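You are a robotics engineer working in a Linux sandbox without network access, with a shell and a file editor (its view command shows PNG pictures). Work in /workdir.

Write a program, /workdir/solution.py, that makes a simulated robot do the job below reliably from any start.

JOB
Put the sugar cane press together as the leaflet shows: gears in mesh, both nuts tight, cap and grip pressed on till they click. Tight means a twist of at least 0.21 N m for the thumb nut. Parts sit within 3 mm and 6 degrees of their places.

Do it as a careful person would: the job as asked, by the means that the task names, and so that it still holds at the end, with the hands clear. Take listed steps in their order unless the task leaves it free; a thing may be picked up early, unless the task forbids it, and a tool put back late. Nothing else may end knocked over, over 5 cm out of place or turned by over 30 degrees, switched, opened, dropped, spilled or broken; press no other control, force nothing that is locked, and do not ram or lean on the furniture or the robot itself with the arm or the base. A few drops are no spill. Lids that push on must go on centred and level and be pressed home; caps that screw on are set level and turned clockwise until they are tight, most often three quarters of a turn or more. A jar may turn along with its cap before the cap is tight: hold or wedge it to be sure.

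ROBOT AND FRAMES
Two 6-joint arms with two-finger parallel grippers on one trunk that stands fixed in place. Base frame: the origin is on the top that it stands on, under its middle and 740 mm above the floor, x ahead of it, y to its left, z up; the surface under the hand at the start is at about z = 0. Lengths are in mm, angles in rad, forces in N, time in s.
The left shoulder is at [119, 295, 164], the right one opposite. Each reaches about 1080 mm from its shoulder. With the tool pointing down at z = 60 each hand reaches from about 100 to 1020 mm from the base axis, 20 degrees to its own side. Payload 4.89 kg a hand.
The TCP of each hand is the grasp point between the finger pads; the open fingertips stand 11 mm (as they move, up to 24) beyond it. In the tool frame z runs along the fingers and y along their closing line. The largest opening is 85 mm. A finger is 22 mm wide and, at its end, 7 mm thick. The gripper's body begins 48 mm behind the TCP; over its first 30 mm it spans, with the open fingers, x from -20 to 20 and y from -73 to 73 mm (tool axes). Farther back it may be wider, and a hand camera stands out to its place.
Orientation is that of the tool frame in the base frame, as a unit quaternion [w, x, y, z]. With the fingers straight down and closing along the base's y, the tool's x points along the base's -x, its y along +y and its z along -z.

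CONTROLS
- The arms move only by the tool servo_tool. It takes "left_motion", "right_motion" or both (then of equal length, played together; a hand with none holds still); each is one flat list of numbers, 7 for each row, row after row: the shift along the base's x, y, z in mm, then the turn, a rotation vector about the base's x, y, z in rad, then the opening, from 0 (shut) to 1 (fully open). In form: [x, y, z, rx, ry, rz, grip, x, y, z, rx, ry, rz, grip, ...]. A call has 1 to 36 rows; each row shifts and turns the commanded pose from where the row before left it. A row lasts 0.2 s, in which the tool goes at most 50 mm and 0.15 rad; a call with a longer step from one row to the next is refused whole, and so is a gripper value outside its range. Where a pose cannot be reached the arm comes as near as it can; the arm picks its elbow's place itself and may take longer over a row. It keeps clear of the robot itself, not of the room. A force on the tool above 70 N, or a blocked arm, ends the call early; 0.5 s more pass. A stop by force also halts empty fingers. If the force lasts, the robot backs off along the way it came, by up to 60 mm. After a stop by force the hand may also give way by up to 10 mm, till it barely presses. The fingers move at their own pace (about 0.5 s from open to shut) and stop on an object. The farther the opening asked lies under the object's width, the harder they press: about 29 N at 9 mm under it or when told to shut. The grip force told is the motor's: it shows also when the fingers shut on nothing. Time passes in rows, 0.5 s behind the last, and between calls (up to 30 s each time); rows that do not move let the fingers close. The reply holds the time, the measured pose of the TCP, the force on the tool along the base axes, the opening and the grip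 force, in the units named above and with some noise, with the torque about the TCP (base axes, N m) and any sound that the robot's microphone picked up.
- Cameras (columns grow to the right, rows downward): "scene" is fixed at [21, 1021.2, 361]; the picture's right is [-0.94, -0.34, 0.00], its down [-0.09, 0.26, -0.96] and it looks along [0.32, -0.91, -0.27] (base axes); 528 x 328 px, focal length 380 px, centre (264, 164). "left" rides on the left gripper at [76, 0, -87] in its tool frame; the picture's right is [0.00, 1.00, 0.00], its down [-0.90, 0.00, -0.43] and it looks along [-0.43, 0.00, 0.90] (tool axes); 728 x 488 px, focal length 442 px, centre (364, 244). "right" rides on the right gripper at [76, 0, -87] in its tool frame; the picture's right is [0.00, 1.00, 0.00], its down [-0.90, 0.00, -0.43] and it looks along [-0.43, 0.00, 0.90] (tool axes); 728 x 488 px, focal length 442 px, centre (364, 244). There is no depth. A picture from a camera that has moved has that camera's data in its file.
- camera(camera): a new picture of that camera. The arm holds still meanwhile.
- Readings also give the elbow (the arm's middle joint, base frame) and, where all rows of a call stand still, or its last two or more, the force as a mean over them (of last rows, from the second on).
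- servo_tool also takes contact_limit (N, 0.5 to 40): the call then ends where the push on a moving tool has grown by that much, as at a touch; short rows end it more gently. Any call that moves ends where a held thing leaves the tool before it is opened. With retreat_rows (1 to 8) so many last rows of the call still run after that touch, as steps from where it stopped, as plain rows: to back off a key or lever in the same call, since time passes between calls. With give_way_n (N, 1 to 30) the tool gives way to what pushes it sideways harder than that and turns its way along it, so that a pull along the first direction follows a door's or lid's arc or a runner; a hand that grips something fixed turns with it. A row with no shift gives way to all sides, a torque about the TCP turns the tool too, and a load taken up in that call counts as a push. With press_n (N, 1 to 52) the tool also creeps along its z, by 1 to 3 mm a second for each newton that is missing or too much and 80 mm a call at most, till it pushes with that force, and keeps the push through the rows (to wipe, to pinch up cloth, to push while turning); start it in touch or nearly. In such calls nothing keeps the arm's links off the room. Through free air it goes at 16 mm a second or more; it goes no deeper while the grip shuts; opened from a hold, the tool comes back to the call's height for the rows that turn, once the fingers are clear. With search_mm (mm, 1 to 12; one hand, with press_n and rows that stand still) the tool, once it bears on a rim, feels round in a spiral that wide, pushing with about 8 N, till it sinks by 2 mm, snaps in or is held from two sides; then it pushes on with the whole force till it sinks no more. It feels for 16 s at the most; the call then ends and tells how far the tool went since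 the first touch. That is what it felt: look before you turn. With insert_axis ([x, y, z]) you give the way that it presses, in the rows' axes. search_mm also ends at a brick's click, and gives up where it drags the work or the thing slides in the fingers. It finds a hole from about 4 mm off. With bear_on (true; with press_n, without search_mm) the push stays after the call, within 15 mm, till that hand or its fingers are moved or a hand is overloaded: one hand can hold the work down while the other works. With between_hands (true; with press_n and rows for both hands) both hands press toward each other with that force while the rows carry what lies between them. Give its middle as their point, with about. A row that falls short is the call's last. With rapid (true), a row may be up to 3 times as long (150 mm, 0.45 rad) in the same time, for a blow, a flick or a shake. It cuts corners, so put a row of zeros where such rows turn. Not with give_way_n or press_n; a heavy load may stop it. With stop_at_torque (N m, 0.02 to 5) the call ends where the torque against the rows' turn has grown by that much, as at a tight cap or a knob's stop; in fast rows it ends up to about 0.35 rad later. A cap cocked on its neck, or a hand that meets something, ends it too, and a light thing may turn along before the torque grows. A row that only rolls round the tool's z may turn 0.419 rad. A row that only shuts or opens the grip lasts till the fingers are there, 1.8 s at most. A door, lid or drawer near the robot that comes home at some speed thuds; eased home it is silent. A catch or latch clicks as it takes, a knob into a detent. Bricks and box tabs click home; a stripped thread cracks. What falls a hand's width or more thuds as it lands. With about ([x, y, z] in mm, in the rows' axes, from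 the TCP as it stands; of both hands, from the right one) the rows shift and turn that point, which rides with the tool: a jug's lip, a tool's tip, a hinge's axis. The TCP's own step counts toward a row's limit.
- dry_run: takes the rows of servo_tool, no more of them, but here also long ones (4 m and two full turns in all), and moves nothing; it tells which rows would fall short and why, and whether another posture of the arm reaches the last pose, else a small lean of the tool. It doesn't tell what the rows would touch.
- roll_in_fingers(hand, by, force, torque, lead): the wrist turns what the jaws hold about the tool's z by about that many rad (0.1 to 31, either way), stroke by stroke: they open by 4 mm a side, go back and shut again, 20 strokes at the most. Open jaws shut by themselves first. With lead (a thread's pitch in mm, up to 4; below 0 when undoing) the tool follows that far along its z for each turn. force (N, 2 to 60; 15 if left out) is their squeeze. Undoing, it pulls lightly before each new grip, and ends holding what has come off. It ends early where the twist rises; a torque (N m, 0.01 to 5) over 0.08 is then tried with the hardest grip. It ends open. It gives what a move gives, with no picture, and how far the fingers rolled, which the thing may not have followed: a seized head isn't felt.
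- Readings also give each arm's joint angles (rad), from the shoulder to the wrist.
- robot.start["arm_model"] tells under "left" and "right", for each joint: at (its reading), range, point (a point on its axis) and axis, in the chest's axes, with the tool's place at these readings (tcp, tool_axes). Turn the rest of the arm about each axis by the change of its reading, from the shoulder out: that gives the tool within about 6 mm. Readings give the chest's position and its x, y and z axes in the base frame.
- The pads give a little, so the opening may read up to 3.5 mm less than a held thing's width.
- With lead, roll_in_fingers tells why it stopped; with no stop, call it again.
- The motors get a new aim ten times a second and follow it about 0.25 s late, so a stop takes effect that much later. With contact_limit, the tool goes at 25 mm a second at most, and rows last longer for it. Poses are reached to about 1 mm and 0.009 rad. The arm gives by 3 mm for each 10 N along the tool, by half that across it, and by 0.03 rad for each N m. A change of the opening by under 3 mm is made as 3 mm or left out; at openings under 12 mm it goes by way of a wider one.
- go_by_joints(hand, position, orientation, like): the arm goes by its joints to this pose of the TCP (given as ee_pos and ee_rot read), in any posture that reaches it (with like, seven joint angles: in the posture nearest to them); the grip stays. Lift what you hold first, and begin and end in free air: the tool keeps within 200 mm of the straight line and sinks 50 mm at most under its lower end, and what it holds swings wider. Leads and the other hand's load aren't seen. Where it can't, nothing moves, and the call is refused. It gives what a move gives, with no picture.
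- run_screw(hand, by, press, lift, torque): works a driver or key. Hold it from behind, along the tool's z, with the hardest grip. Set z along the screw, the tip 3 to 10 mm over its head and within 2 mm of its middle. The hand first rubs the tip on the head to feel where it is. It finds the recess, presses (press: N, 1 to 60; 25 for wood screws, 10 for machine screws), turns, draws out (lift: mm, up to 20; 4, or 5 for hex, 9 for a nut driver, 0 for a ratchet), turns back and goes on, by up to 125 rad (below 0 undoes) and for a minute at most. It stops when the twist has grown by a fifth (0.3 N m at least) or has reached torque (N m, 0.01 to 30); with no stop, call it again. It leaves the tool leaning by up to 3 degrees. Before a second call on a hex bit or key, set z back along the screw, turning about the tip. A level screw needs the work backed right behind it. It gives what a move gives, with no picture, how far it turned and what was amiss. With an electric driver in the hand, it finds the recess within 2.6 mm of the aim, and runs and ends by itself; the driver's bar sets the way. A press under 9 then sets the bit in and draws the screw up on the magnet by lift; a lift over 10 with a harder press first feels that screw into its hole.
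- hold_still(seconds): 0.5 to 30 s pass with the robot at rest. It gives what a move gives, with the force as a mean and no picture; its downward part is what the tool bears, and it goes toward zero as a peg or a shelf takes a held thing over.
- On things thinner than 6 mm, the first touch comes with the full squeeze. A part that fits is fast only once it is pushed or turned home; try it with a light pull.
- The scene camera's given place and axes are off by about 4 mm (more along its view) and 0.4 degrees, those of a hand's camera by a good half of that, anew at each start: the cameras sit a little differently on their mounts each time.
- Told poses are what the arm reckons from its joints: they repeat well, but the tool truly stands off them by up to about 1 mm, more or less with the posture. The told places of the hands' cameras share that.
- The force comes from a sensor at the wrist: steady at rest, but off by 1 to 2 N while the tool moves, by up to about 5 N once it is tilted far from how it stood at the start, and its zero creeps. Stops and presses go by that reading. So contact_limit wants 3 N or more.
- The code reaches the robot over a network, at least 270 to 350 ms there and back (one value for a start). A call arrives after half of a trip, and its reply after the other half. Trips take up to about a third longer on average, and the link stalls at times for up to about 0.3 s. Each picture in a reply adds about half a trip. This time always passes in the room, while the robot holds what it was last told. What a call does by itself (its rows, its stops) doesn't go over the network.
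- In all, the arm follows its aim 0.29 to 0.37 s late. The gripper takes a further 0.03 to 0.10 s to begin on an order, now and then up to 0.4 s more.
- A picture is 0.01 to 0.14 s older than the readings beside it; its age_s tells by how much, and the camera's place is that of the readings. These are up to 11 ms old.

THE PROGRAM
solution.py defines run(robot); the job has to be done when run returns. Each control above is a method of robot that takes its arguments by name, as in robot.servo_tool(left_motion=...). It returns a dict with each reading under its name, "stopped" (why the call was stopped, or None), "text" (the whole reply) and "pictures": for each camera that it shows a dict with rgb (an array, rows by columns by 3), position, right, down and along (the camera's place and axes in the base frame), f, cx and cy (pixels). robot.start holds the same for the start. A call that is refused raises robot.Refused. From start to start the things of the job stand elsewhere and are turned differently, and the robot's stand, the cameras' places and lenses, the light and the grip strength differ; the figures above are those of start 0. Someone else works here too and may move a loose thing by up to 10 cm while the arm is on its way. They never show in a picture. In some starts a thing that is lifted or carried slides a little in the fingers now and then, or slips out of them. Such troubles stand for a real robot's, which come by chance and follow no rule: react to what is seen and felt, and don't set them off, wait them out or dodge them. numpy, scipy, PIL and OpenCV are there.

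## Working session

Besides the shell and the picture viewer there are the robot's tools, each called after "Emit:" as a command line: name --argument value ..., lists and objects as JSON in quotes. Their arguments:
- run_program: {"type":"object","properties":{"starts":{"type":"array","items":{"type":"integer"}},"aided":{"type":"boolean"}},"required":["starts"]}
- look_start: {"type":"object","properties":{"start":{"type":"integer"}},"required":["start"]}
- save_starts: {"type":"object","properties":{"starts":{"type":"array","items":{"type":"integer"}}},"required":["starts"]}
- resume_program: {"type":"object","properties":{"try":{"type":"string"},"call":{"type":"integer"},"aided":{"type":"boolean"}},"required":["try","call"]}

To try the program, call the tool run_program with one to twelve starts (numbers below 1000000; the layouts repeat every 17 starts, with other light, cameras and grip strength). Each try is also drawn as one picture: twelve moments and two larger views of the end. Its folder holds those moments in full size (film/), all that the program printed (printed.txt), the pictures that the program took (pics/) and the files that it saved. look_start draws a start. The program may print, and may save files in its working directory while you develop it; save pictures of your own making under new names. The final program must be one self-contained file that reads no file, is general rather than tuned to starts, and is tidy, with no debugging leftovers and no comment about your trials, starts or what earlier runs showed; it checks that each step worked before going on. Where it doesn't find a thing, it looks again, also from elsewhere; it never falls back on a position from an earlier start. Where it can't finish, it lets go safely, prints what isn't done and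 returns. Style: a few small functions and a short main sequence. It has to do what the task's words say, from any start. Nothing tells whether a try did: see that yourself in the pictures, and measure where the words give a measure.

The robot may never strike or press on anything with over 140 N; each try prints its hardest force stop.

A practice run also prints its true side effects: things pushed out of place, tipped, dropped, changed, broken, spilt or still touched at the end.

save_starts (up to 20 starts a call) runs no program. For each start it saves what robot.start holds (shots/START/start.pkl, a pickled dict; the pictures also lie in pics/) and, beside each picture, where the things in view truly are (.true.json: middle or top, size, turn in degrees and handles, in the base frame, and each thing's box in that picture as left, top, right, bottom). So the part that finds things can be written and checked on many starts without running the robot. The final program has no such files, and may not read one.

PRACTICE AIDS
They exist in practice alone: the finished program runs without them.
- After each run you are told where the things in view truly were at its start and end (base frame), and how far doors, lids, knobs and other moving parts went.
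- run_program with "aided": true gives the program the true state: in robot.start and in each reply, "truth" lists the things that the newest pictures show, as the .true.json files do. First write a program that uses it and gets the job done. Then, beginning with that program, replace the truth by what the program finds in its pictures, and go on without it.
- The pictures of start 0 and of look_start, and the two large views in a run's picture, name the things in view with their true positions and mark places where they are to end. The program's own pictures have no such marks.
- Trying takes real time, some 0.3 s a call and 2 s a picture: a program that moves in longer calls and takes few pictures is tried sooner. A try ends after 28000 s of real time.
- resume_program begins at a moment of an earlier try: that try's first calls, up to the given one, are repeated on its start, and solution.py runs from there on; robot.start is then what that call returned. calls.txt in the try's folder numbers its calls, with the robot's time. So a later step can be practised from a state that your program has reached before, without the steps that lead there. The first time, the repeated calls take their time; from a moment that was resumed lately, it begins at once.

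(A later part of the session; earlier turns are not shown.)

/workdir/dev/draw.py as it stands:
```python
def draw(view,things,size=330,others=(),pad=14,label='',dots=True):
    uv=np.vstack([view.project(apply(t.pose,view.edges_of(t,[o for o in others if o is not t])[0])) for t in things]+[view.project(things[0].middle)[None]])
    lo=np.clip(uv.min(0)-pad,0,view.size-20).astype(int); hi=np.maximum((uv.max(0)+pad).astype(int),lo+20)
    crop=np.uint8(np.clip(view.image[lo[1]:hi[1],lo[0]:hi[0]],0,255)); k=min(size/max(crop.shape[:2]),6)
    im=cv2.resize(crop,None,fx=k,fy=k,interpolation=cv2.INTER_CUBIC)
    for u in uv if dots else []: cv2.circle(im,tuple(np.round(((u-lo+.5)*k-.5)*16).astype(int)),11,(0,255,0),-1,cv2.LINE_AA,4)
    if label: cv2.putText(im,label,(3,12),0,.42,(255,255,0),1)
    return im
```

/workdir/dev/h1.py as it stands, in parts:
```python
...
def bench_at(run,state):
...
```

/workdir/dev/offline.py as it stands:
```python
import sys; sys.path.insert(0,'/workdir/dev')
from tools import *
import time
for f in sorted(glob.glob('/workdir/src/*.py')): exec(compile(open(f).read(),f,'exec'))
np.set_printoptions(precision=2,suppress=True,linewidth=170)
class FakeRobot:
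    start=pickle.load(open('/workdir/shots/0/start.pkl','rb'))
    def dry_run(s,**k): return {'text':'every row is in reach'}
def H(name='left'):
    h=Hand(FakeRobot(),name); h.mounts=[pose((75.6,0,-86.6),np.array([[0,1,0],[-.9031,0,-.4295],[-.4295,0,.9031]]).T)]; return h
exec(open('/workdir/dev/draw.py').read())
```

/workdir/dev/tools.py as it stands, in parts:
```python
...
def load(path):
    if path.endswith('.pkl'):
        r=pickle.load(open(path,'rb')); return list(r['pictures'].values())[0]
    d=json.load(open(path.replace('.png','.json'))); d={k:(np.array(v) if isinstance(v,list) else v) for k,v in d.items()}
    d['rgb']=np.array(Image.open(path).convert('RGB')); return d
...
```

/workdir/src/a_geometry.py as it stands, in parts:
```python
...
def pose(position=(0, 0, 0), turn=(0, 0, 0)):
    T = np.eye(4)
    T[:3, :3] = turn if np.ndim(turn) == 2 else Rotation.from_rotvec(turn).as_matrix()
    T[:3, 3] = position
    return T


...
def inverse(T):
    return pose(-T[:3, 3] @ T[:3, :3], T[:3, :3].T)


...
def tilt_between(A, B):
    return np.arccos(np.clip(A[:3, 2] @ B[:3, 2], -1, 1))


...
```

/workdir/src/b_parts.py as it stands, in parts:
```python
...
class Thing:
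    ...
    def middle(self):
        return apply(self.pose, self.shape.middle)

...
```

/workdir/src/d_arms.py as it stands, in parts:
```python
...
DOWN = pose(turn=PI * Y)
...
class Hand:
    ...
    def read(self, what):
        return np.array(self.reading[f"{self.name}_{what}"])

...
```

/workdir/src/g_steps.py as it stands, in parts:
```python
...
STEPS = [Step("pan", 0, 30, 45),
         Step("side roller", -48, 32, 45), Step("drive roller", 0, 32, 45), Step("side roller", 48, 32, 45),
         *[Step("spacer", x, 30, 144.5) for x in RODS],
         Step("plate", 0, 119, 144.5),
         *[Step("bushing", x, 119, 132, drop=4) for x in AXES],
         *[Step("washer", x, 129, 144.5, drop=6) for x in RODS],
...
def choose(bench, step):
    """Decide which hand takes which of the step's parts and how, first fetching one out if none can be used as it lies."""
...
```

```bash
cd /workdir && cat src/f_handling.py
```

```text
# ---------------------------------------------------------------- handling

PAD = 8.0               # from the fingertips back to the point on which a part is held
SLACK, NARROW = 14, 7   # how much wider than a part the fingers open: usually, and where it is crowded
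ROUND = np.arange(24) * PI / 12
ACROSS = np.array([0, PI])
LEANS = np.arange(-6, 7) * PI / 18
TIPPED = (1.1 * Y, -1.1 * Y)    # let go at this slant, a long flat part falls right side up


@dataclass
class Hold:
    """A way to hold a part: its width there, turns about its z, and points (x, z) of it between the pads.

    The fingertips stay floor above the level on which it rests.
    """
    width: float
    turns: np.ndarray
    points: list
    floor: float = 2.5


HOLDS = {"pan": Hold(58.4, ACROSS, [(-29, 10.5), (29, 10.5)]), "plate": Hold(50, ACROSS, [(0, 10.5)]),
         "roller": Hold(14, ROUND, [(0, 95)], floor=86.5),
         "spacer": Hold(20, ROUND, [(0, 70)]), "bushing": Hold(29, ROUND, [(0, 14)], floor=6),
         "washer": Hold(24, ROUND, [(0, 2)], floor=-6), "nut": Hold(27.6, ROUND, [(0, 11)]),
         "gear": Hold(53.3, ROUND[1::2], [(0, 11)]), "crank": Hold(29, ACROSS, [(14, 10.5)]),
         "cap": Hold(20.6, ROUND, [(0, 11)]), "grip": Hold(25, ROUND, [(0, 43)])}
FLAT_WASHER = Hold(24, ROUND, [(0, 7)], floor=-1)       # off the rack's ridges, the fingertips go right down
CRANK_PIN = Hold(10, ACROSS + PI / 2, [(THROW, 28)])
# Holds that will do to fetch a part that stands, lies or is upside down.
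SPARE_HOLDS = {"pan": [Hold(58.4, ACROSS, [(-50, 10.5), (50, 10.5)])], "plate": [Hold(50, ACROSS, [(-30, 10.5), (30, 10.5)])],
               "crank": [Hold(27, ACROSS, [(45, 10.5), (75, 10.5)]), CRANK_PIN]}
LYING_HOLDS = {"roller": [Hold(45.6, ROUND, [(0, 48), (0, 62), (0, 74), (0, 34)])], "spacer": [Hold(20, ROUND, [(0, 44), (0, 64), (0, 24)])],
               "bushing": [Hold(29, ROUND, [(0, 12)])], "nut": [Hold(27.6, ROUND, [(0, 8.5)])],
               "cap": [Hold(20.6, ROUND, [(0, 7)])], "grip": [Hold(25, ROUND, [(0, 30), (0, 44)])], "crank": [CRANK_PIN]}
UPSIDE_DOWN_HOLDS = {"bushing": [Hold(20.2, ROUND, [(0, 3)], floor=5)], "nut": [Hold(27.6, ROUND, [(0, 7)])],
                     "cap": [Hold(20.6, ROUND, [(0, 5)])], "grip": [Hold(25, ROUND, [(0, 25)])],
                     "crank": [Hold(27, ACROSS, [(5, 5), (95, 5)])], "pan": [Hold(58.4, ACROSS, [(-72, 5), (72, 5)])]}


@dataclass
class Move:
    """A hand, the part that it takes and how, the tool's pose in that part's frame, and where the part is to go."""
    hand: Hand
    part: Thing
    hold: Hold
    opening: float
    grasp: np.ndarray
    goal: np.ndarray


def holds_for(part, spare):
    if part.kind == "washer" and abs(part.bottom - 17) > 3:
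        return [FLAT_WASHER]
    standing = [HOLDS[family(part.kind)]] + SPARE_HOLDS.get(part.kind, []) * spare
    fallen = LYING_HOLDS if part.lying else UPSIDE_DOWN_HOLDS if part.pose[2, 2] < 0 else {}
    return fallen.get(family(part.kind), standing)


def grasps(part, hold, leans):
    """Tool poses that hold a part where it is, leaning about the line on which the fingers close."""
    floor = part.bottom + hold.floor
    for (x, z), turn, lean in itertools.product(hold.points, hold.turns, leans):
        across = part.pose[:3, :2] @ (-np.sin(turn), np.cos(turn))
        if abs(across[2]) < 0.45:
            ahead = part.pose[:3, :2] @ (np.cos(turn), np.sin(turn)) if part.upright else unit(np.cross(across, Z))
            spot = pose(apply(part.pose, (x, 0, z)), np.column_stack([ahead, across, np.cross(ahead, across)]))
            tool = spot @ pose(turn=lean * Y) @ DOWN @ at(z=PAD - tip_reach(hold.width))
            yield at(z=max(0.0, floor - lowest_tip(tool, hold.width))) @ tool


def moves(bench, space, part, hold, goals, leans, slack):
    """All ways in which a hand has room to take a part by this hold to one of the goals, each with its merit."""
    for tool in grasps(part, hold, leans):
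        grasp = inverse(part.pose) @ tool
        taking = space.ease(at(z=3 * (hold is FLAT_WASHER)) @ tool, hold.width + slack)
        repeats = sum(gap(tool, T) < 25 and np.linalg.norm(turn_between(tool, T)) < 0.4 for T in bench.tried)
        for goal in goals if taking > -np.inf else ():
            placing = space.ease(at(z=10) @ goal @ grasp, hold.width + SLACK)
            if placing > -np.inf:
                merit = min(taking, placing) + 0.3 * (taking + placing) - 1.5 * repeats - gap(part.pose, goal) / 800
                yield merit + space.hand.side * tool[1, 3] / 1000, Move(space.hand, part, hold, hold.width + slack, grasp, goal)


def workable(bench, move):
    """Whether the arm can follow the whole of a move."""
    hand, start, end = move.hand, move.part.pose @ move.grasp, move.goal @ move.grasp
    load, over = Thing(move.part.kind, inverse(move.grasp)), above(bench, move.part.kind, move.goal) @ move.grasp
    space = Space(hand, [thing for thing in bench.things if thing is not move.part])
    near = clear_of(move.part, start, move.opening)
    if min(space.room(T, move.opening).min() for T in hand.path(near, start, pace=8)[:-1]) < 1:
        return False
    bench.use(hand)
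    return any(bench.way_to(hand, near, hand.path(near, start) + way + hand.path(over, end))
               for way in itertools.islice(space.ways(start, over, move.hold.width, load), 3))


def plan(bench, parts, goals_for, leans=(0,), slack=SLACK, spare=False):
    """The best workable move of one of the parts to one of its goals, or None."""
    options = []
    for part, hand in itertools.product(parts, bench.hands):
        space, goals = Space(hand, [thing for thing in bench.things if thing is not part]), goals_for(hand)
        options += [option for hold in holds_for(part, spare) for option in moves(bench, space, part, hold, goals, leans, slack)]
    ranked = [move for _, move in sorted(options, key=lambda option: -option[0])]
    return next((move for move in ranked[:4] + ranked[4::1 + len(ranked) // 12] if workable(bench, move)), None)


def clear_of(thing, tool, opening):
    """The tool's pose raised till the fingertips are well above a thing."""
    return at(z=thing.skin[:, 2].max() + 22 - lowest_tip(tool, opening)) @ tool


def above(bench, kind, goal):
    """A part's goal, raised just clear of what stands there."""
    part, points = Thing(kind, goal), np.vstack([thing.skin for thing in bench.fixed + bench.built])
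    under = cKDTree(part.skin[:, :2]).query(points[:, :2], distance_upper_bound=8)[0] < 8
    return at(z=points[under, 2].max(initial=part.bottom) + 14 - part.bottom) @ goal


def make_sure(bench, move):
    """Look at a part from near by, and suit the move to what is seen."""
    part, planned = move.part, move.part.pose
    views = bench.inspect(move.hand, clear_of(part, planned @ move.grasp, move.opening))
    seen, clear = examine(part, views, [thing for thing in bench.things if thing is not part])
    spin = at(yaw=yaw_of(inverse(planned) @ seen.pose) if "roller" in part.kind and part.upright else 0.0)
    if part.kind == "gear":
        spin = max((at(), at(yaw=PI / 6)), key=lambda T: clearness(Thing("gear", seen.pose @ T), views))
        seen.pose = seen.pose @ spin
    part.pose, move.grasp, move.goal = seen.pose, inverse(spin) @ move.grasp, move.goal @ spin
    if clear < 0.3 or tilt_between(planned, seen.pose) > 0.25:
        raise (Surprise if clear > 0.45 else Trouble)(f"the {part.kind} does not lie as it seemed to", part.middle)
    if seen.upright and abs(seen.bottom - Thing(part.kind, planned).bottom) < 2:
        part.pose[2, 3] = (planned[2, 3] + seen.pose[2, 3]) / 2


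def pinch(hand, tool, width):
    """Take something thin off a flat top: with the fingertips pressed down beside it, and shut only just enough."""
    hand.open_to(width + NARROW)
    hand.move(at(z=6) @ tool, contact_limit=8)
    hand.settle(at(z=6) @ tool)
    hand.rise(-10, pace=0.8, contact_limit=3)
    hand.open_to(width + 2.6)
    hand.rise(-2)
    hand.open_to(width - 1.1)


def pick(bench, move):
    hand, part = move.hand, move.part
    hand.open_to(move.opening)
    make_sure(bench, move)
    tool = part.pose @ move.grasp
    bench.tried.append(tool)
    bench.glances.clear()
    hand.move(clear_of(part, tool, move.opening))
    if move.hold is FLAT_WASHER:
        pinch(hand, tool, move.hold.width)
    else:
        if not hand.move(tool, contact_limit=8):
            hand.settle(tool)
        if gap(hand.tool, tool) > 4:
            raise Trouble(f"the fingers met something beside the {part.kind}", part.middle)
        hand.open_to(0)
    if not -4.5 < hand.opening - move.hold.width < 2.5:
        hand.open_to(move.opening)
        raise Trouble(f"the fingers missed the {part.kind}", part.middle)
    bench.loose.remove(part)
    inside, pinched = inverse(hand.tool) @ part.pose, apply(move.grasp, (0, 0, tip_reach(move.hold.width) - PAD))
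    hand.origin, hand.load = part.pose, Thing(part.kind, at(y=-apply(inside, pinched)[1]) @ inside)
    draw_out(bench, hand)


def draw_out(bench, hand):
    """Pull the held part out from under the pan's spout, if it is there."""
    x, y, z = apply(inverse(hand.base), hand.held.skin).T
    under = (abs(x) < 17) & (-66 < y) & (y < -30)
    if len(bench.built) > 1 and under.any() and z.min() < 20:
        shift = pose((-66 - y[under].max()) * hand.base[:3, 1])
        hand.move(at(z=2) @ shift @ hand.tool, contact_limit=8)
        hand.origin = shift @ hand.origin


def check_load(bench, hand):
    """See how the part sits in the fingers now: most likely as it did or a little lower, else anyhow between the pads."""
    view, others = hand.look(), neighbours(hand.held, bench.built)
    kind, expected = hand.load.kind, view.tool @ hand.load.pose
    pads = view.tool @ at(z=tip_reach(hand.opening) - PAD) @ pose(turn=PI / 2 * X)

    def clear(T):
        return clearness(Thing(kind, T), [view], others)

    def refit(tilt):
        guess = Thing(kind, pads @ at(yaw=tilt) @ inverse(pads) @ sunk)
        guess.pose = sweep(guess, [view], pads, 5, 0.25, others)
        return align(guess, [view], pads, (2, 2, 0, 0, 0, 0.05), others)[0]

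    seen = sunk = max((at(z=-depth) @ expected for depth in np.arange(-2, 10, 0.4)), key=clear)
    for tilts in (0,), (-1, -0.5, 0.5, 1) * (clear(sunk) < 0.5):
        seen = max([seen, *map(refit, tilts)], key=lambda T: clear(T) + 0.1 * (T is seen))
    if clear(seen) > 0.25:
        hand.load = Thing(kind, inverse(view.tool) @ seen)
    if clear(seen) <= 0.25 or tilt_between(seen, expected) > 0.35:
        raise Trouble(f"the {kind} does not sit right in the fingers", hand.origin[:3, 3])


def carry(bench, hand, goal):
    """Bring the held part over its goal, unless it is on its way in there already."""
    if np.hypot(*(hand.held.pose - goal)[:2, 3]) > 3 or tilt_between(hand.held.pose, goal) > 0.1:
        bench.travel(hand, above(bench, hand.load.kind, goal) @ inverse(hand.load.pose))


def let_go(hand):
    part = hand.held
    hand.load = None
    hand.open_to(hand.opening + 2 + SLACK)
    hand.move(clear_of(part, hand.tool, hand.opening), contact_limit=10)


def set_down(bench, hand, goal):
    if not hand.move(at(z=4) @ goal @ inverse(hand.load.pose), contact_limit=4):
        hand.rise(-20, pace=1.5, contact_limit=4)
    bench.loose.append(Thing(hand.load.kind, goal))
    let_go(hand)


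def free_spots(bench, hand, kind, turn):
    """Poses in which a part could rest like this on the emptiest patches of the table near a hand."""
    taken = cKDTree(np.vstack([thing.skin for thing in bench.things])[:, :2])
    grid = np.mgrid[230:580:15, -100:500:15].reshape(2, -1).T * (1, hand.side)
    radius = np.hypot(*(grid - hand.shoulder[:2]).T)
    space = np.minimum(taken.query(grid)[0], 170) * (radius > 320) - abs(radius - 450) / 20
    bands = np.digitize(grid[:, 1] * hand.side, (100, 300))
    spots = [grid[bands == band][space[bands == band].argmax()] for band in range(3)]
    goals = [at(*spot, 0, yaw) @ resting(kind, turn) for spot in spots for yaw in ROUND[::2]]
    return [goal for goal in goals if taken.query(Thing(kind, goal).skin[::3, :2])[0].min() > 20]


def drag(bench, part):
    """Pull a part that leaves the fingers no room out into the open, with the fingertips pressed on top of it."""
    def freedom(shift):
        return sum(min(spaces[0].points.query(skin + share * shift)[0].min(), 30) for share in (0.25, 0.5, 1))

    def ease(option):
        return min(option[0].ease(pose(share * pull + 3 * Z) @ option[1], 0) for share in (0, 1))

    spaces, skin = [Space(hand, [thing for thing in bench.things if thing is not part]) for hand in bench.hands], part.skin
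    pull = max(raised(polar(45, ROUND), 0), key=freedom)
    top = skin[skin[:, 2] > skin[:, 2].max() - 1].mean(0) + 4 * unit(pull)
    tools = [pose(top, yaw * Z) @ pose(turn=lean * Y) @ DOWN @ at(z=-tip_reach(0)) for yaw in ROUND for lean in LEANS[2:-2:2]]
    space, tool = max(itertools.product(spaces, tools), key=ease)
    if ease((space, tool)) > -np.inf:
        hand = space.hand
        bench.use(hand)
        hand.open_to(0)
        bench.travel(hand, at(z=25) @ tool)
        bench.glances.clear()
        hand.rise(-35, pace=2, contact_limit=3)
        hand.rise(-2)
        hand.move(pose(pull) @ hand.tool, pace=4, contact_limit=15)
        hand.rise(30)


def fetch(bench, parts):
    """Bring one of the parts, which lie or are hard to get at, to an open patch, as nearly upright as can be."""
    kind = parts[0].kind
    tipped = TIPPED * (kind in ("pan", "crank") and parts[0].pose[2, 2] < -0.7)
    for turn, slack in itertools.product((STANDING, *tipped, *RESTS[kind][1:]), (SLACK, NARROW)):
        move = plan(bench, parts, lambda hand: free_spots(bench, hand, kind, turn), LEANS, slack, spare=True)
        if move:
            pick(bench, move)
            carry(bench, move.hand, move.goal)
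            check_load(bench, move.hand)
            set_down(bench, move.hand, move.goal)
            if any(turn is slant for slant in tipped):
                raise Trouble(f"the {kind} had to be tipped over", move.goal[:3, 3])
            return
    drag(bench, parts[0])
    raise Trouble(f"there was no room to take the {kind}", parts[0].middle)


def empty_hands(bench):
    """What a hand still holds goes back to where it lay."""
    for hand in bench.hands:
        if hand.load:
            carry(bench, hand, hand.origin)
            set_down(bench, hand, hand.origin)
```

```bash
cd /workdir && cat src/g_steps.py src/h_main.py dev/main1.py dev/main2.py dev/build.py dev/spy.py
```

```text
# ---------------------------------------------------------------- the leaflet's steps

TIGHT = 0.3     # N m
PITCH = 2.0
PLAY = 0.13     # of a hexagon shaft in its hole, either way
# Where a part does not go in, it is tried turned (hexagons only) and shifted along the tool's x and y.
TURNS = (0.3, -0.3)
SHIFTS = ((-1, 0), (1, 0), (0, 1), (0, -1), (0, 0), (-2, 0), (2, 0), (1.3, 1.3), (-1.3, -1.3), (1.3, -1.3), (-1.3, 1.3))
# How far aside the table is looked over anew, for each further try at a step.
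RETRIES = (0, 40, -40, 20, -20) * 3


def enter(bench, hand, step, goal):
    """Lower the held part a little way into its fit, trying round about. Returns the turn with which it went in."""
    tries = [(0, 0, 0)] + [(turn, 0, 0) for turn in TURNS if step.fit is key_on] + [(0, *xy) for xy in SHIFTS]
    for turn, x, y in tries:
        if (turn, x, y) == (0, 0, 0) or step.kind == "crank":
            check_load(bench, hand)
        if step.fit in (screw_on, press_on) and tilt_between(hand.load.pose, DOWN) > 0.07:
            raise Trouble(f"the {step.kind} has tilted in the fingers", hand.origin[:3, 3])
        start = goal @ at(z=step.entry - step.z + 2.5, yaw=turn) @ inverse(hand.load.pose) @ at(x, y)
        hand.move(start, contact_limit=6)
        hand.settle(start, [hand.load.pose[:3, 3], hand.load.middle])
        hand.rise(-7.5, pace=0.8, contact_limit=4)
        if start[2, 3] - hand.tool[2, 3] > 2.5 + step.lead_in:
            return turn
        hand.move(at(z=4) @ start)
    raise Trouble(f"the {step.kind} does not go onto its place", goal[:3, 3])


def above_seat(hand, goal):
    return hand.held.pose[2, 3] - goal[2, 3]


def push_home(hand, step, goal):
    """Lower the held part onto its seat, feeling for the fit where it sticks."""
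    for _ in range(3):
        hand.rise(-3 - above_seat(hand, goal), pace=2.5, contact_limit=7)
        if above_seat(hand, goal) < step.drop + 3:
            return
        hand.follow([hand.tool], press_n=10, search_mm=3, insert_axis=[0, 0, -1])
    raise Trouble(f"the {step.kind} does not go down to its seat", goal[:3, 3])


def slide_on(bench, hand, step, goal, twist):
    enter(bench, hand, step, goal)
    push_home(hand, step, goal)


def key_on(bench, hand, step, goal, twist):
    """Slide a hexagon hole onto its shaft, and turn both into line before the part goes down."""
    twist += enter(bench, hand, step, goal @ at(yaw=twist))
    hand.rise(step.entry - step.z - 7.5 - above_seat(hand, goal), contact_limit=7)
    height = at(z=above_seat(hand, goal))
    for yaw in (-np.sign(twist) * PLAY, 0) if abs(twist) > 0.04 else ():
        hand.move(height @ goal @ at(yaw=yaw) @ inverse(hand.load.pose))
    push_home(hand, step, goal)


def screw_on(bench, hand, step, goal, twist):
    """Run a nut down its rod till the twist tells that it is tight."""
    enter(bench, hand, step, goal)
    for _ in range(4):
        hand.reading = hand.robot.roll_in_fingers(hand=hand.name, by=31, torque=TIGHT, lead=PITCH)
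        if hand.reading["stopped"]:
            break
    if "rose to the torque" not in (hand.reading["stopped"] or "") or abs(above_seat(hand, goal)) > 4:
        let_go(hand)
        raise Trouble("the nut did not run down tight", goal[:3, 3])


def press_on(bench, hand, step, goal, twist):
    """Push a part on, harder each time, till it is heard to snap in."""
    hand.heard = ""
    enter(bench, hand, step, goal)
    hand.rise(-above_seat(hand, goal), pace=2.5, contact_limit=7)
    for force in (15, 25, 35):
        hand.follow([hand.tool] * 8, press_n=force)
        if "snap" in hand.heard or "click" in hand.heard:
            return
    raise Trouble(f"the {step.kind} did not click", goal[:3, 3])


@dataclass
class Step:
    """Where a part belongs in the base's frame, and how it gets there.

    Its close fit begins at the height entry, and it is in once it has gone lead_in deeper. It may be let go drop above
    its seat. mate is the kind of part onto which it goes, if that has to be looked at first.
    """
    kind: str
    x: float
    z: float
    entry: float
    fit: callable = slide_on
    lead_in: float = 3.0
    drop: float = 0.0
    yaw: float = 0.0
    mate: str = ""

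    def goals(self, hand):
        period = 0 if "roller" in self.kind else SHAPES[self.kind].period
        yaws = np.arange(0, 2 * PI - 0.01, period) if period else ROUND
        return [hand.base @ at(self.x, 0, self.z, self.yaw + yaw) for yaw in yaws]


STEPS = [Step("pan", 0, 30, 45),
         Step("side roller", -48, 32, 45), Step("drive roller", 0, 32, 45), Step("side roller", 48, 32, 45),
         *[Step("spacer", x, 30, 144.5) for x in RODS],
         Step("plate", 0, 119, 144.5),
         *[Step("bushing", x, 119, 132, drop=4) for x in AXES],
         *[Step("washer", x, 129, 144.5, drop=6) for x in RODS],
         *[Step("nut", x, 131, 144.5, screw_on, lead_in=-9) for x in RODS],
         *[Step("gear", x, 133, 148, key_on, yaw=PI / 12, mate="side roller") for x in (-48, 48)],
         Step("gear", 0, 133, 157, key_on, mate="drive roller"),
         Step("crank", 0, 148, 157, key_on, mate="drive roller"),
         Step("cap", 0, 158, 166, press_on, lead_in=-9, mate="drive roller"),
         Step("grip", THROW, 158, 187.5, press_on, mate="crank")]


def choose(bench, step):
    """Decide which hand takes which of the step's parts and how, first fetching one out if none can be used as it lies."""
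    for _ in range(4):
        parts = [thing for thing in bench.loose if thing.kind == step.kind]
        if not parts:
            raise Trouble(f"no {step.kind} was found")
        parts = [part for part in parts if in_the_way(bench, part)] or parts
        for leans in [(0,), LEANS[3:-3]][:1 + (step.fit in (slide_on, key_on))]:
            move = plan(bench, [part for part in parts if part.upright], step.goals, leans)
            if move:
                return move
        fetch(bench, parts)
    raise Trouble(f"the {step.kind} is hard to get at", parts[0].middle)


def in_the_way(bench, part):
    """Whether a loose part lies on the press."""
    return (abs(apply(inverse(bench.built[0].pose), part.middle)[:2]) < (140, 36)).all()


def see_mate(bench, step, move):
    """The pose of the shaft or pin onto which the part goes."""
    mate = min((thing for thing in bench.built if thing.kind == step.mate), key=lambda thing: gap(thing.pose, move.goal))
    move.hand.open_to(move.opening)
    views = bench.inspect(move.hand, clear_of(mate, move.goal @ move.grasp, move.opening))
    others = [thing for thing in bench.things if thing is not mate]
    seen, clear = locate(mate, views, others, shift=2.5, turn=0.1 if step.kind == "grip" else PI / 6, rise=1)
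    if clear < 0.25:
        raise Trouble(f"the {step.mate} was not seen clearly", mate.middle)
    mate.pose = seen.pose
    return seen.pose @ at(THROW * (step.kind == "grip"))


def gear_goal(bench, step, move):
    """The roomiest goal near the planned one that suits the way the held gear's hexagon is turned."""
    space = Space(move.hand, bench.things)
    goals = [goal for goal in step.goals(move.hand) if abs(wrap(yaw_of(goal) - yaw_of(move.goal))) < 0.6]
    return max(goals, key=lambda goal: space.ease(at(z=10) @ goal @ move.grasp, move.opening))


def seated(part, goal):
    """Whether a part is seen where it belongs."""
    turned = wrap(yaw_of(part.pose) - yaw_of(goal), part.shape.period) if part.shape.period > 2 else 0.0
    return (abs(part.pose - goal)[:3, 3] < (2.5, 2.5, 4)).all() and tilt_between(part.pose, goal) < 0.07 and abs(turned) < 0.09


def install(bench, step):
    move = choose(bench, step)
    hand = move.hand
    mate = see_mate(bench, step, move) if step.mate else move.goal
    pick(bench, move)
    goal = gear_goal(bench, step, move) if step.kind == "gear" else move.goal
    goal[:2, 3] = mate[:2, 3]
    twist = wrap(yaw_of(mate) - yaw_of(goal), PI / 3) if step.fit is key_on else 0.0
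    carry(bench, hand, goal @ at(yaw=twist))
    step.fit(bench, hand, step, goal, twist)
    let_go(hand)
    part = Thing(step.kind, goal)
    bench.loose.append(part)
    if step.fit in (slide_on, key_on):
        seen, clear = locate(part, bench.inspect(hand, hand.tool), bench.things, shift=2, turn=0.04, rise=2)
        if clear < 0.3 or not seated(seen, goal):
            raise Trouble(f"the {step.kind} does not sit in its place", part.middle)
    return part


def recover(bench, step, trouble, shift):
    """See where everything is after some trouble. Returns the step's part if it sits in its place after all."""
    if isinstance(trouble, Surprise):
        return None
    empty_hands(bench)
    if trouble.place is not None:
        bench.doubts.append(trouble.place)
        bench.look_about(trouble.place)
    goal = step.goals(bench.hands[0])[0]
    hints = [Thing(step.kind, at(z=z) @ goal) for z in (0, step.entry - step.z)]
    bench.take_stock(bench.survey(shift) + list(bench.glances), family(step.kind), hints)
    if step.fit in (slide_on, key_on):
        return next((part for part in bench.loose if part.kind == step.kind and seated(part, goal)), None)


def do(bench, step):
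    """Carry out a step, as often as it takes."""
    bench.tried, bench.doubts, trouble = [], [], None
    for shift in (None, *RETRIES):
        try:
            part = trouble and recover(bench, step, trouble, shift) or install(bench, step)
        except Trouble as error:
            trouble = error
            print(f"Trying again: {trouble}.")
        else:
            bench.loose.remove(part)
            return bench.built.append(part)
    raise trouble


# ---------------------------------------------------------------- the job

def get_ready(bench):
    for shift in RETRIES[:3]:
        try:
            return bench.get_bearings(shift)
        except Trouble as trouble:
            print(f"Looking again: {trouble}.")
    raise Trouble("the press could not be made out on the table")


def stand_back(bench):
    """Put down whatever is held and take both hands clear."""
    for action in (empty_hands, *[lambda bench, hand=hand: bench.park(hand) for hand in bench.hands]):
        try:
            action(bench)
        except Trouble as trouble:
            print(f"While standing back: {trouble}.")


def run(robot):
    bench = Bench(robot)
    try:
        get_ready(bench)
        for step in STEPS:
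            do(bench, step)
        print("The press is put together.")
    except (Trouble, robot.Refused) as trouble:
        missing = ", ".join(step.kind for step in STEPS[max(len(bench.built) - 1, 0):])
        print(f"Not done ({trouble}). Still to be put in: {missing}.")
    stand_back(bench)
def run(robot):
    global ROBOT
    start_log(); ROBOT=robot=Spy(robot); robot.keep=True
    if STATE: robot.start.setdefault('arm_model',ARM_MODEL)
    bench=Bench(robot); first=0
    try:
        if STATE:
            st=pickle.loads(base64.b64decode(STATE)); load_state(bench,st); first=st['k']
        else:
            get_ready(bench)
        for k,step in list(enumerate(STEPS))[first:LAST]:
            save_state(bench,k); print('STEP',k,step.kind,step.x)
            do(bench,step)
        save_state(bench,min(LAST,20)); print('ALL DONE')
    except Exception: traceback.print_exc(file=sys.stdout)
    try: stand_back(bench)
    except Exception: traceback.print_exc(file=sys.stdout)
    flush_shots(); pickle.dump(robot.pics,open('pics.pkl','wb'))
"""dev only: let parts fall on purpose and practise finding and righting them"""
SETS=[['washer','nut','spacer','cap','crank','bushing','nut'],['nut','cap','washer','side roller','grip','gear','spacer'],['spacer','crank','nut','pan','washer','cap','plate'],['cap','bushing','drive roller','spacer','nut','washer','crank']]
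def fall(bench,move,rng):
    hand=move.hand; way=bench.way_to(hand,above(bench,move.part.kind,move.goal)@inverse(hand.load.pose))
    k=int(rng.integers(3,8)) if rng.random()<.6 else int(rng.integers(3,len(way)-3))
    hand.follow(way[:k]); kind=hand.load.kind; print(f'  FALL {describe(hand.held)}'); hand.load=None
    hand.grip=min(1,(move.hold.width+30)/85); hand.follow(way[k-1:k+2])
    raise Trouble('let fall',hand.tool[:3,3])
def run(robot):
    global ROBOT
    start_log(); ROBOT=robot=Spy(robot); robot.keep=True
    bench=Bench(robot); seed=int(abs(robot.start['left_ee_pos'][0]*10)); rng=np.random.default_rng(seed+LAST)
    try:
        get_ready(bench); save_state(bench,0)
        kinds=SETS[seed%4]; print(kinds)
        for k,kind in enumerate(kinds):
            step=[s for s in STEPS if s.kind==kind][0]; print('STEP',k,kind); bench.tried,trouble,fallen=[],None,False
            others=[]
            for shift in (None,*RETRIES[:5]):
                try:
                    if trouble: recover(bench,step,trouble,shift)
                    hidden=[t for t in bench.loose if t.kind==kind and any(np.linalg.norm(t.middle-o)<5 for o in others)] if fallen else []
                    for t in hidden: bench.loose.remove(t); bench.fixed.insert(3,t)
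                    try:
                        move=choose(bench,step); pick(bench,move)
                    finally:
                        for t in hidden: bench.fixed.remove(t); bench.loose.append(t)
                    if not fallen:
                        fallen=True; others=[t.middle for t in bench.loose if t.kind==kind]; fall(bench,move,rng)
                    move.hand.rise(40,pace=30); check_load(bench,move.hand); print('  RESULT ok',kind,true_of(move.hand.held),describe(move.hand.held)); empty_hands(bench); break
                except Trouble as e:
                    trouble=e; print('Trying again:',e)
            else: print('  RESULT FAILED',kind)
            save_state(bench,k+1)
    except Exception: traceback.print_exc(file=sys.stdout)
    try: stand_back(bench)
    except Exception: traceback.print_exc(file=sys.stdout)
    flush_shots(); pickle.dump(robot.pics,open('pics.pkl','wb'))
"""python3 dev/build.py [dev main file [last step [state file]]] -> solution.py"""
import sys,glob,base64,pickle
src=''.join(open(f).read() for f in sorted(glob.glob('/workdir/src/*.py')))
if len(sys.argv)>1:
    src+='\n\n'+open('/workdir/dev/draw.py').read()+'\n'+open('/workdir/dev/spy.py').read()
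    src+='\n'+open(f'/workdir/dev/{sys.argv[1]}').read()
    src+=f'\nLAST={sys.argv[2] if len(sys.argv)>2 else 99}\nSTATE=None\n'
    if len(sys.argv)>3:
        b=open(sys.argv[3],'rb').read(); src+=f'STATE={base64.b64encode(b)!r}\nARM_MODEL={pickle.load(open("/workdir/shots/0/start.pkl","rb"))["arm_model"]!r}\n'; print('resume at call',pickle.loads(b)['n'])
open('/workdir/solution.py','w').write(src); compile(src,'solution.py','exec'); print(len(src.splitlines()),'lines')
import sys, pickle, time, traceback
from PIL import Image
np.set_printoptions(precision=2,suppress=True,linewidth=200)
class Spy:
    """logs calls, keeps pictures and the newest truth"""
    def __init__(s,robot):
        s.r=robot; s.start=robot.start; s.Refused=robot.Refused; s.n=0; s.pics=[]; s.truth=robot.start.get('truth'); s.keep=False; s.last=robot.start
    def __getattr__(s,name):
        f=getattr(s.r,name)
        def call(**k):
            r=f(**k); s.n+=1
            if name=='camera':
                s.truth=r.get('truth')
                if s.keep: s.pics.append(dict(hand=k['camera'],n=s.n,pic={a:b for a,b in r['pictures'][k['camera']].items() if a!='rgb'},truth=s.truth,reading={a:b for a,b in s.last.items() if a not in('pictures','truth')}))
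            elif name=='dry_run':
                if 'every row is in reach' not in r['text']: print(f'   #{s.n} dry_run:',r['text'][:200])
            else:
                s.last=r
                h=k.get('hand') or ('left' if 'left_motion' in k else 'right')
                opts={a:b for a,b in k.items() if not a.endswith('_motion')}
                extra=[l for l in r['text'].splitlines() if l.split(':')[0] not in r and l.strip()]
                extra+=[f'{a}={r[a]}' for a in r if a not in KEYS]
                if VERBOSE or r['stopped'] or set(opts)-{'contact_limit'} or extra:
                    print(f"   #{s.n} t={r['time_s']} {name} {h} {opts} pos={r[h+'_ee_pos']} F={r[h+'_ft_force']} M={r[h+'_moment']} open={r[h+'_opening']} | {brief(r['stopped'])} | {extra}")
            return r
        return call
KEYS=['stopped', 'text', 'time_s', 'truth','chest position', 'chest axes', 'pictures', 'arm_model']+[h+k for h in('left_','right_') for k in('ee_pos','ee_rot','ft_force','moment','opening','grip_force','joint angles','elbow')]
VERBOSE=False; STOPLEN=300
def start_log(): sys.stdout=open('log.txt','w',buffering=1)
import base64, zlib, os
SHOTS=[]
def shot(views,things,others=(),label=''):
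    for v in views[-1:]:
        try: SHOTS.append(draw(v,things,300,others,pad=18,label=f'{ROBOT.n} '+label))
        except Exception as e: print('shot failed',e)
def flush_shots():
    for k in range(0,len(SHOTS),24):
        o=np.zeros((4*300,6*300,3),np.uint8)
        for j,i in enumerate(SHOTS[k:k+24]): o[j//6*300:j//6*300+i.shape[0],j%6*300:j%6*300+i.shape[1]]=i[:300,:300]
        Image.fromarray(o[:300*(-(-len(SHOTS[k:k+24])//6))]).save(f'shots{k//24}.png')
NAME={'juice pan':'pan','top plate':'plate','spacer tube':'spacer','bronze bushing':'bushing','gear wheel':'gear','thumb nut':'nut','press crank':'crank','crank grip':'grip','shaft cap':'cap','roller holder':'holder','parts board':'rack'}
def true_of(t):
    c=[u for u in (ROBOT.truth or []) if NAME.get(u['name'],u['name'])==t.kind]
    if not c: return ''
    u=min(c,key=lambda u:np.linalg.norm(t.middle-u['centre'])); return f"true {u['centre']} yaw {u['yaw']} tilt {u.get('tilt')}"
def describe(t): return f"{t.kind} mid {t.middle} yaw {np.degrees(yaw_of(t.pose)):.1f} tilt {np.degrees(np.arccos(min(1,t.pose[2,2]))):.1f}"
def hook(name,after):
    f=globals()[name]
    def g(*a,**k):
        r=f(*a,**k); after(r,*a,**k); return r
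    globals()[name]=g
def caller(): return sys._getframe(3).f_code.co_name
def on_locate(r,thing,views,others=(),*a,**k):
    if caller() not in ('see_mate','install'): return
    print(f'  #{ROBOT.n} locate[{caller()}] {describe(r[0])} moved {r[0].middle-thing.middle} clear {r[1]:.2f}',true_of(r[0])); shot(views,[r[0]],[o for o in neighbours(thing,others)],f'{caller()} {r[1]:.2f}')
def on_examine(r,thing,views,others):
    print(f'  #{ROBOT.n} examine {describe(r[0])} moved {r[0].middle-thing.middle} {np.degrees(tilt_between(r[0].pose,thing.pose)):.0f}deg clear {r[1]:.2f}',true_of(r[0])); shot(views,[r[0]],[o for o in neighbours(thing,others)],f'examine {r[1]:.2f}')
def on_plan(r,bench,parts,*a,**k):
    if r is None: print('  plan: none',[describe(p) for p in parts],f'{time.process_time():.0f}cpu'); return
    A,B=r.part.pose@r.grasp,r.goal@r.grasp; sp=Space(r.hand,[t for t in bench.things if t is not r.part])
    print(f'  #{ROBOT.n} plan {r.hand.name} {describe(r.part)} from {r.hand.posture(A)} room {sp.room(A,r.opening)} to {B[:3,3]} {r.hand.posture(B)[3:]} room {sp.room(at(z=10)@B,r.opening)} {time.process_time():.0f}cpu')
_ts=Bench.take_stock
def take_stock(b,v,wanted='',*a):
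    old=list(b.loose); t0=time.process_time(); _ts(b,v,wanted,*a); print(f'  #{ROBOT.n} take_stock {wanted} {len(v)} views {time.process_time()-t0:.0f}s')
    tr=[]
    for p in ROBOT.pics[-len(v):]: tr+=p['truth'] or []
    keep=ROBOT.truth; ROBOT.truth=tr
    for t in b.loose:
        if not any(o.kind==t.kind and gap(o.pose,t.pose)<4 for o in old):
            print('   stock' if not old else '   new',describe(t),true_of(t))
            if old: near=best_views(v,t.middle); shot(near[:1],[t],neighbours(t,b.things),f'new {t.kind} {clearness(t,near,neighbours(t,b.things)):.2f}')
    for o in old:
        if not any(o.kind==t.kind and gap(o.pose,t.pose)<4 for t in b.loose): print('   gone',describe(o))
    if wanted: print('   truth',{(u['name'],tuple(u['centre']),u['yaw'],u.get('tilt')) for u in tr[-200:] if family(NAME.get(u['name'],u['name']))==wanted and 'centre' in u})
    ROBOT.truth=keep
    pickle.dump(dict(n=ROBOT.n,ns=[getattr(x,'n',None) for x in v],wanted=wanted,**{g:[(t.kind,t.pose) for t in l] for g,l in(('fixed',b.fixed),('built',b.built),('old',old),('loose',b.loose))},hands=[(h.correction,h.mount,h.base,h.grip) for h in b.hands]),open(f'stock{ROBOT.n}.pkl','wb'))
Bench.take_stock=take_stock
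_look=Hand.look
def look(h): v=_look(h); v.n=ROBOT.n; return v
Hand.look=look
_cl=check_load
def check_load(b,h):
    o=h.load; _cl(b,h); d=apply(np.eye(4),h.load.middle-o.middle); t=np.degrees(tilt_between(h.load.pose,o.pose))
    if np.abs(d).max()>.8 or t>1: print(f'  #{ROBOT.n} load moved {d} {t:.1f}deg')
def on_enter(r,b,h,step,goal): print(f'  #{ROBOT.n} entered turn {r} above seat {h.held.pose[:3,3]-goal[:3,3]}')
def on_fit(r,*a):
    return
    h,goal=(a[0],a[2]) if isinstance(a[0],Hand) else (a[1],a[3]); print(f'  #{ROBOT.n} home {h.held.pose[:3,3]-goal[:3,3]} heard {h.heard}')
_lg=let_go
def let_go(h): print(f'  #{ROBOT.n} let go {describe(h.held)}'); _lg(h)
hook('locate',on_locate); hook('examine',on_examine); hook('plan',on_plan); hook('enter',on_enter)
def save_state(bench,k):
    st=dict(k=k,n=ROBOT.n,**{g:[(t.kind,t.pose) for t in getattr(bench,g)] for g in('fixed','built','loose')},hands=[(h.correction,h.mount,h.base,h.grip) for h in bench.hands])
    pickle.dump(ROBOT.pics,open('pics.pkl','wb')); pickle.dump(st,open(f'state{k}.pkl','wb')); print(f'== state {k} at call {ROBOT.n} t={ROBOT.last["time_s"]}')
def load_state(bench,st):
    for g in('fixed','built','loose'): setattr(bench,g,[Thing(*t) for t in st[g]])
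    for h,(c,m,b,g) in zip(bench.hands,st['hands']): h.correction,h.mounts,h.base,h.grip=c,[m]*10,b,g
    ROBOT.n=st['n']

def brief(t):
    if not t: return ''
    if 'changed by as much as was asked' in t: return 'touch'
    return t[:400]
```

```bash
cd /workdir && cat dev/t5.py dev/t6.py dev/h1.py dev/t8.py dev/lg.py; ls runs | tail -30; du -sh runs; df -h /workdir | tail -1; nproc; free -g
```

```text
import sys; AR=sys.argv[1:]
exec(open('/workdir/dev/offline.py').read())
def put(h,T):
    h.reading=dict(h.reading); h.reading[h.name+'_ee_pos']=T[:3,3]; h.reading[h.name+'_ee_rot']=np.roll(Rotation.from_matrix(T[:3,:3]).as_quat(),1)
def bench_of(a):
    b=Bench(FakeRobot()); F,B,L,bases=pickle.load(open(f'/workdir/dev/lay_{a}.pkl','rb'))
    b.fixed,b.built,b.loose=[[Thing(*t) for t in l] for l in (F,B,L)]
    for h,base in zip(b.hands,bases): h.base=base; put(h,at(500,430*h.side,410)@DOWN)
    return b
def fake_pick(b,m): b.loose.remove(m.part); m.hand.load=Thing(m.part.kind,inverse(m.grasp)); LOG.append(f'fetch[{m.hand.name[0]} {m.part.middle[:2].round()} lean {np.degrees(tilt_between(m.part.pose@m.grasp,DOWN)):.0f} o{m.opening-m.hold.width:.0f}->{m.goal[:2,3].round()} tilt {np.degrees(tilt_between(m.goal,np.eye(4))):.0f}]')
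def fake_down(b,h,g): b.loose.append(Thing(h.load.kind,g)); h.load=None
pick=fake_pick; set_down=fake_down; carry=check_load=lambda *a:None
for a in AR:
    b=bench_of(a); out=[]; t00=time.time()
    for k,step in enumerate(STEPS):
        LOG=[]; t0=time.time()
        try:
            m=choose(b,step); b.loose.remove(m.part); sp=Space(m.hand,b.things); e=min(sp.ease(m.part.pose@m.grasp,m.opening),sp.ease(at(z=10)@m.goal@m.grasp,m.opening))
            b.built.append(Thing(step.kind,m.goal))
            if LOG or e<1.2 or (m.goal@m.grasp)[2,2]>-.99: out.append(f'{k} {step.kind} {m.hand.name[0]} L{np.degrees(tilt_between(m.goal@m.grasp,DOWN)):.0f} e{e:.1f} {" ".join(LOG)} {time.time()-t0:.0f}s')
        except Trouble as t:
            out.append(f'{k} !!! {t} {t.place} {LOG}'); b.built.append(Thing(step.kind,step.goals(b.hands[0])[0]))
    print(a,f'{time.time()-t00:.0f}s','base',b.built[0].pose[:2,3]); print('\n'.join('    '+o for o in out),flush=True)
__name__='x'; exec(open('/workdir/dev/h1.py').read())
b,st=bench_at('024_start12','state3')
for t in b.fixed[3:]+b.loose: print(t.kind,t.middle,round(np.degrees(yaw_of(t.pose))))
part=[t for t in b.loose if t.kind=='side roller'][0]
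hand=b.hands[0]; sp=Space(hand,[t for t in b.things if t is not part])
for hold in holds_for(part,True):
  for tool in grasps(part,hold,LEANS):
    if hand.links(tool)[1]: print(tool[:3,3],tool[:3,2],sp.room(tool,hold.width+7),hand.posture(tool)[5].round(1))
exec(open('/workdir/dev/offline.py').read())
def views_of(run,state):
    P=pickle.load(open(f'/workdir/runs/{run}/pics.pkl','rb')); st=pickle.load(open(f'/workdir/runs/{run}/{state}.pkl','rb'))
    hs={n:Hand(FakeRobot(),n) for n in('left','right')}
    for h,(c,m,b,g) in zip(hs.values(),st['hands']): h.correction,h.mounts,h.base=c,[m],b
    files=sorted((f for f in glob.glob(f'/workdir/runs/{run}/pics/*.png') if '/000_' not in f),key=lambda f:int(f.split('/')[-1].split('_')[0]))[-len(P):]
    class Lazy:
        ns=[p.get('n') for p in P]
        def __len__(s): return len(P)
        def call(s,n): return s[s.ns.index(n)]
        def upto(s,n,k=2): i=max(j for j,m in enumerate(s.ns) if m<=n); return s[i-k+1:i+1]
        def __getitem__(s,i):
            if isinstance(i,slice): return [s[j] for j in range(len(P))[i]]
            p=P[i]; h=hs[p['hand']]; h.reading=p['reading']; pic=dict(p['pic'])
            if 'rgb' not in pic: pic['rgb']=np.array(Image.open(files[i]).convert('RGB'))
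            v=View(pic,h); v.truth=p['truth']; v.n=p.get('n'); return v
    return hs,Lazy(),st
if __name__=='__main__':
    hs,V,st=views_of('015_start1','state12'); ims=[]
    for i,v in enumerate(V):
        for x in AXES:
            top=apply(v.hand.base,(x,0,150 if x else 158)); d=np.linalg.norm(v.camera[:3,3]-top); uv=v.project(top)
            if d<175 and v.shows(uv,40) and v.open_ground[v.cells(uv)]:
                u=uv.astype(int); im=cv2.resize(np.uint8(v.image[u[1]-40:u[1]+40,u[0]-40:u[0]+40]),None,fx=3.75,fy=3.75,interpolation=cv2.INTER_CUBIC); cv2.putText(im,f'{i} {x} d{d:.0f}',(3,12),0,.45,(255,255,0)); ims.append(im)
    ims+= [ims[0]*0]*(-len(ims)%6)
    Image.fromarray(np.vstack([np.hstack(ims[i:i+6]) for i in range(0,len(ims),6)])).save('/workdir/pics/m.png')
def bench_at(run,state):
    st=pickle.load(open(f'/workdir/runs/{run}/{state}.pkl','rb')); b=Bench(FakeRobot())
    for g in('fixed','built','loose'): setattr(b,g,[Thing(*t) for t in st[g]])
    for h,(c,m,bs,g) in zip(b.hands,st['hands']):
        h.correction,h.mounts,h.base=c,[m],bs
        h.reading=dict(h.reading); h.reading[h.name+'_ee_pos']=[500,430*h.side,410]
    b.use=lambda h:None
    return b,st
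"""offline take_stock from a stockN.pkl: t8.py run N"""
import sys; AR=sys.argv[1:]; sys.argv=['x']
exec(open('/workdir/dev/g1.py').read())
def restock(run,n,doubts=()):
    b,st=bench_at(run,f'stock{n}'); hs,V,_=views_of(run,f'stock{n}'); views=[V.call(k) for k in st['ns']]
    b.loose=[Thing(*t) for t in st['old']]; b.doubts=list(doubts); t0=time.time(); old=list(b.loose)
    b.take_stock(views,st['wanted'])
    print(run,n,f'{time.time()-t0:.0f}s',len(old),len(b.loose))
    for t in b.loose:
        near=best_views(views,t.middle)
        if family(t.kind)==st['wanted'] or not any(gap(o.pose,t.pose)<4 for o in old): print('  ',t.kind,t.middle,f'tilt {np.degrees(tilt_between(t.pose,np.eye(4))):.0f} clear {clearness(t,near,neighbours(t,b.things)):.2f}')
    return b,views
if AR:
    for n in AR[1:]: restock(AR[0],int(n))
#!/usr/bin/env python3
"""lg.py run from to [width] [drop-regex]"""
import sys,re,ast
run,a,b=sys.argv[1],int(sys.argv[2]),int(sys.argv[3]); W=int(sys.argv[4]) if len(sys.argv)>4 else 190; drop=sys.argv[5] if len(sys.argv)>5 else 'dry_run|stock|== state|align\\['
on=a<0
for l in open(f'/workdir/runs/{run}/log.txt'):
    l=l.rstrip()
    m=re.match(r'STEP (\d+)',l)
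    if m: on=a<=int(m[1])<=b
    if not on or re.search(drop,l): continue
    m=re.match(r'\s+#(\d+) t=(\S+) (\w+) (\w+) (\{.*?\}) pos=(\[.*?\]) F=(\[.*?\]) M=(\[.*?\]) open=(\S+) \| (.*?) \| (\[.*\])$',l)
    if m:
        ex=[e for e in ast.literal_eval(m[11]) if not re.match('(left|right)_mean|(left|right) joints allow|stops so far|stopped in|hardest press',e)]
        o=ast.literal_eval(m[5]); cl=o.pop('contact_limit',None); o.pop('hand',None)
        if not(ex or m[10].strip() or o): continue
        l=f"  #{m[1]} {m[4][0]} {o or ''} {'cl%g'%cl if cl else ''} {m[6]} F{m[7]} o{m[9]} {m[10].replace('; the commanded pose is now the measured one','')} {ex or ''}"
    l=re.sub(' +',' ',l).replace(' tilt 0.0','').replace('[ ','[').replace(' ]',']')
    print(l[:W])
012_start9
013_start1
014_start1
015_start1
016_start1
017_start1
018_start1
019_start0
019_start1
019_start2
019_start3
019_start4
019_start5
019_start6
019_start7
020_start10
020_start13
020_start8
020_start9
021_start10
022_start10
023_start6
024_start10
024_start11
024_start12
024_start13
024_start14
024_start15
024_start8
024_start9
3.0G	runs
/dev/vda        252G  4.5G   77G   6% /
2
               total        used        free      shared  buff/cache   available
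Mem:               3           0           3           0           0           3
Swap:              0           0           0
```

```bash
cd /workdir && ls dev/lay_*; cat > dev/t6.py <<'EOF'
__name__='x'; exec(open('/workdir/dev/h1.py').read())
b,st=bench_at('024_start12','state3')
def fake_pick(b,m): b.loose.remove(m.part); m.hand.load=Thing(m.part.kind,inverse(m.grasp)); print(f'fetch[{m.hand.name[0]} {m.part.middle[:2].round()} lean {np.degrees(tilt_between(m.part.pose@m.grasp,DOWN)):.0f} o{m.opening-m.hold.width:.0f}->{m.goal[:2,3].round()} tilt {np.degrees(tilt_between(m.goal,np.eye(4))):.0f}]')
def fake_down(b,h,g): b.loose.append(Thing(h.load.kind,g)); h.load=None
pick=fake_pick; set_down=fake_down; carry=check_load=lambda *a:None
t0=time.time()
m=choose(b,STEPS[3]); print(m.hand.name,m.part.middle,time.time()-t0)
EOF
timeout 500 python3 dev/t6.py
```

```text
dev/lay_019_start0.pkl
dev/lay_019_start1.pkl
dev/lay_019_start2.pkl
dev/lay_019_start3.pkl
dev/lay_019_start4.pkl
dev/lay_019_start5.pkl
dev/lay_019_start6.pkl
dev/lay_019_start7.pkl
dev/lay_old10.pkl
dev/lay_old11.pkl
dev/lay_old13.pkl
dev/lay_old14.pkl
dev/lay_old15.pkl
dev/lay_old8.pkl
dev/lay_old9.pkl
fetch[l [629. 291.] lean 25 o7->[515. -12.] tilt 90]
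fetch[r [515. -70.] lean 40 o14->[ 395. -245.] tilt 0]
right [ 395. -245.   58.] 7.101856231689453
```

```bash
cd /workdir && sed -i 's/bench.tried,trouble,fallen=\[\],None,False/bench.tried,bench.doubts,trouble,fallen=[],[],None,False/' dev/main2.py && python3 dev/build.py main1.py 99
```

```text
1703 lines
```

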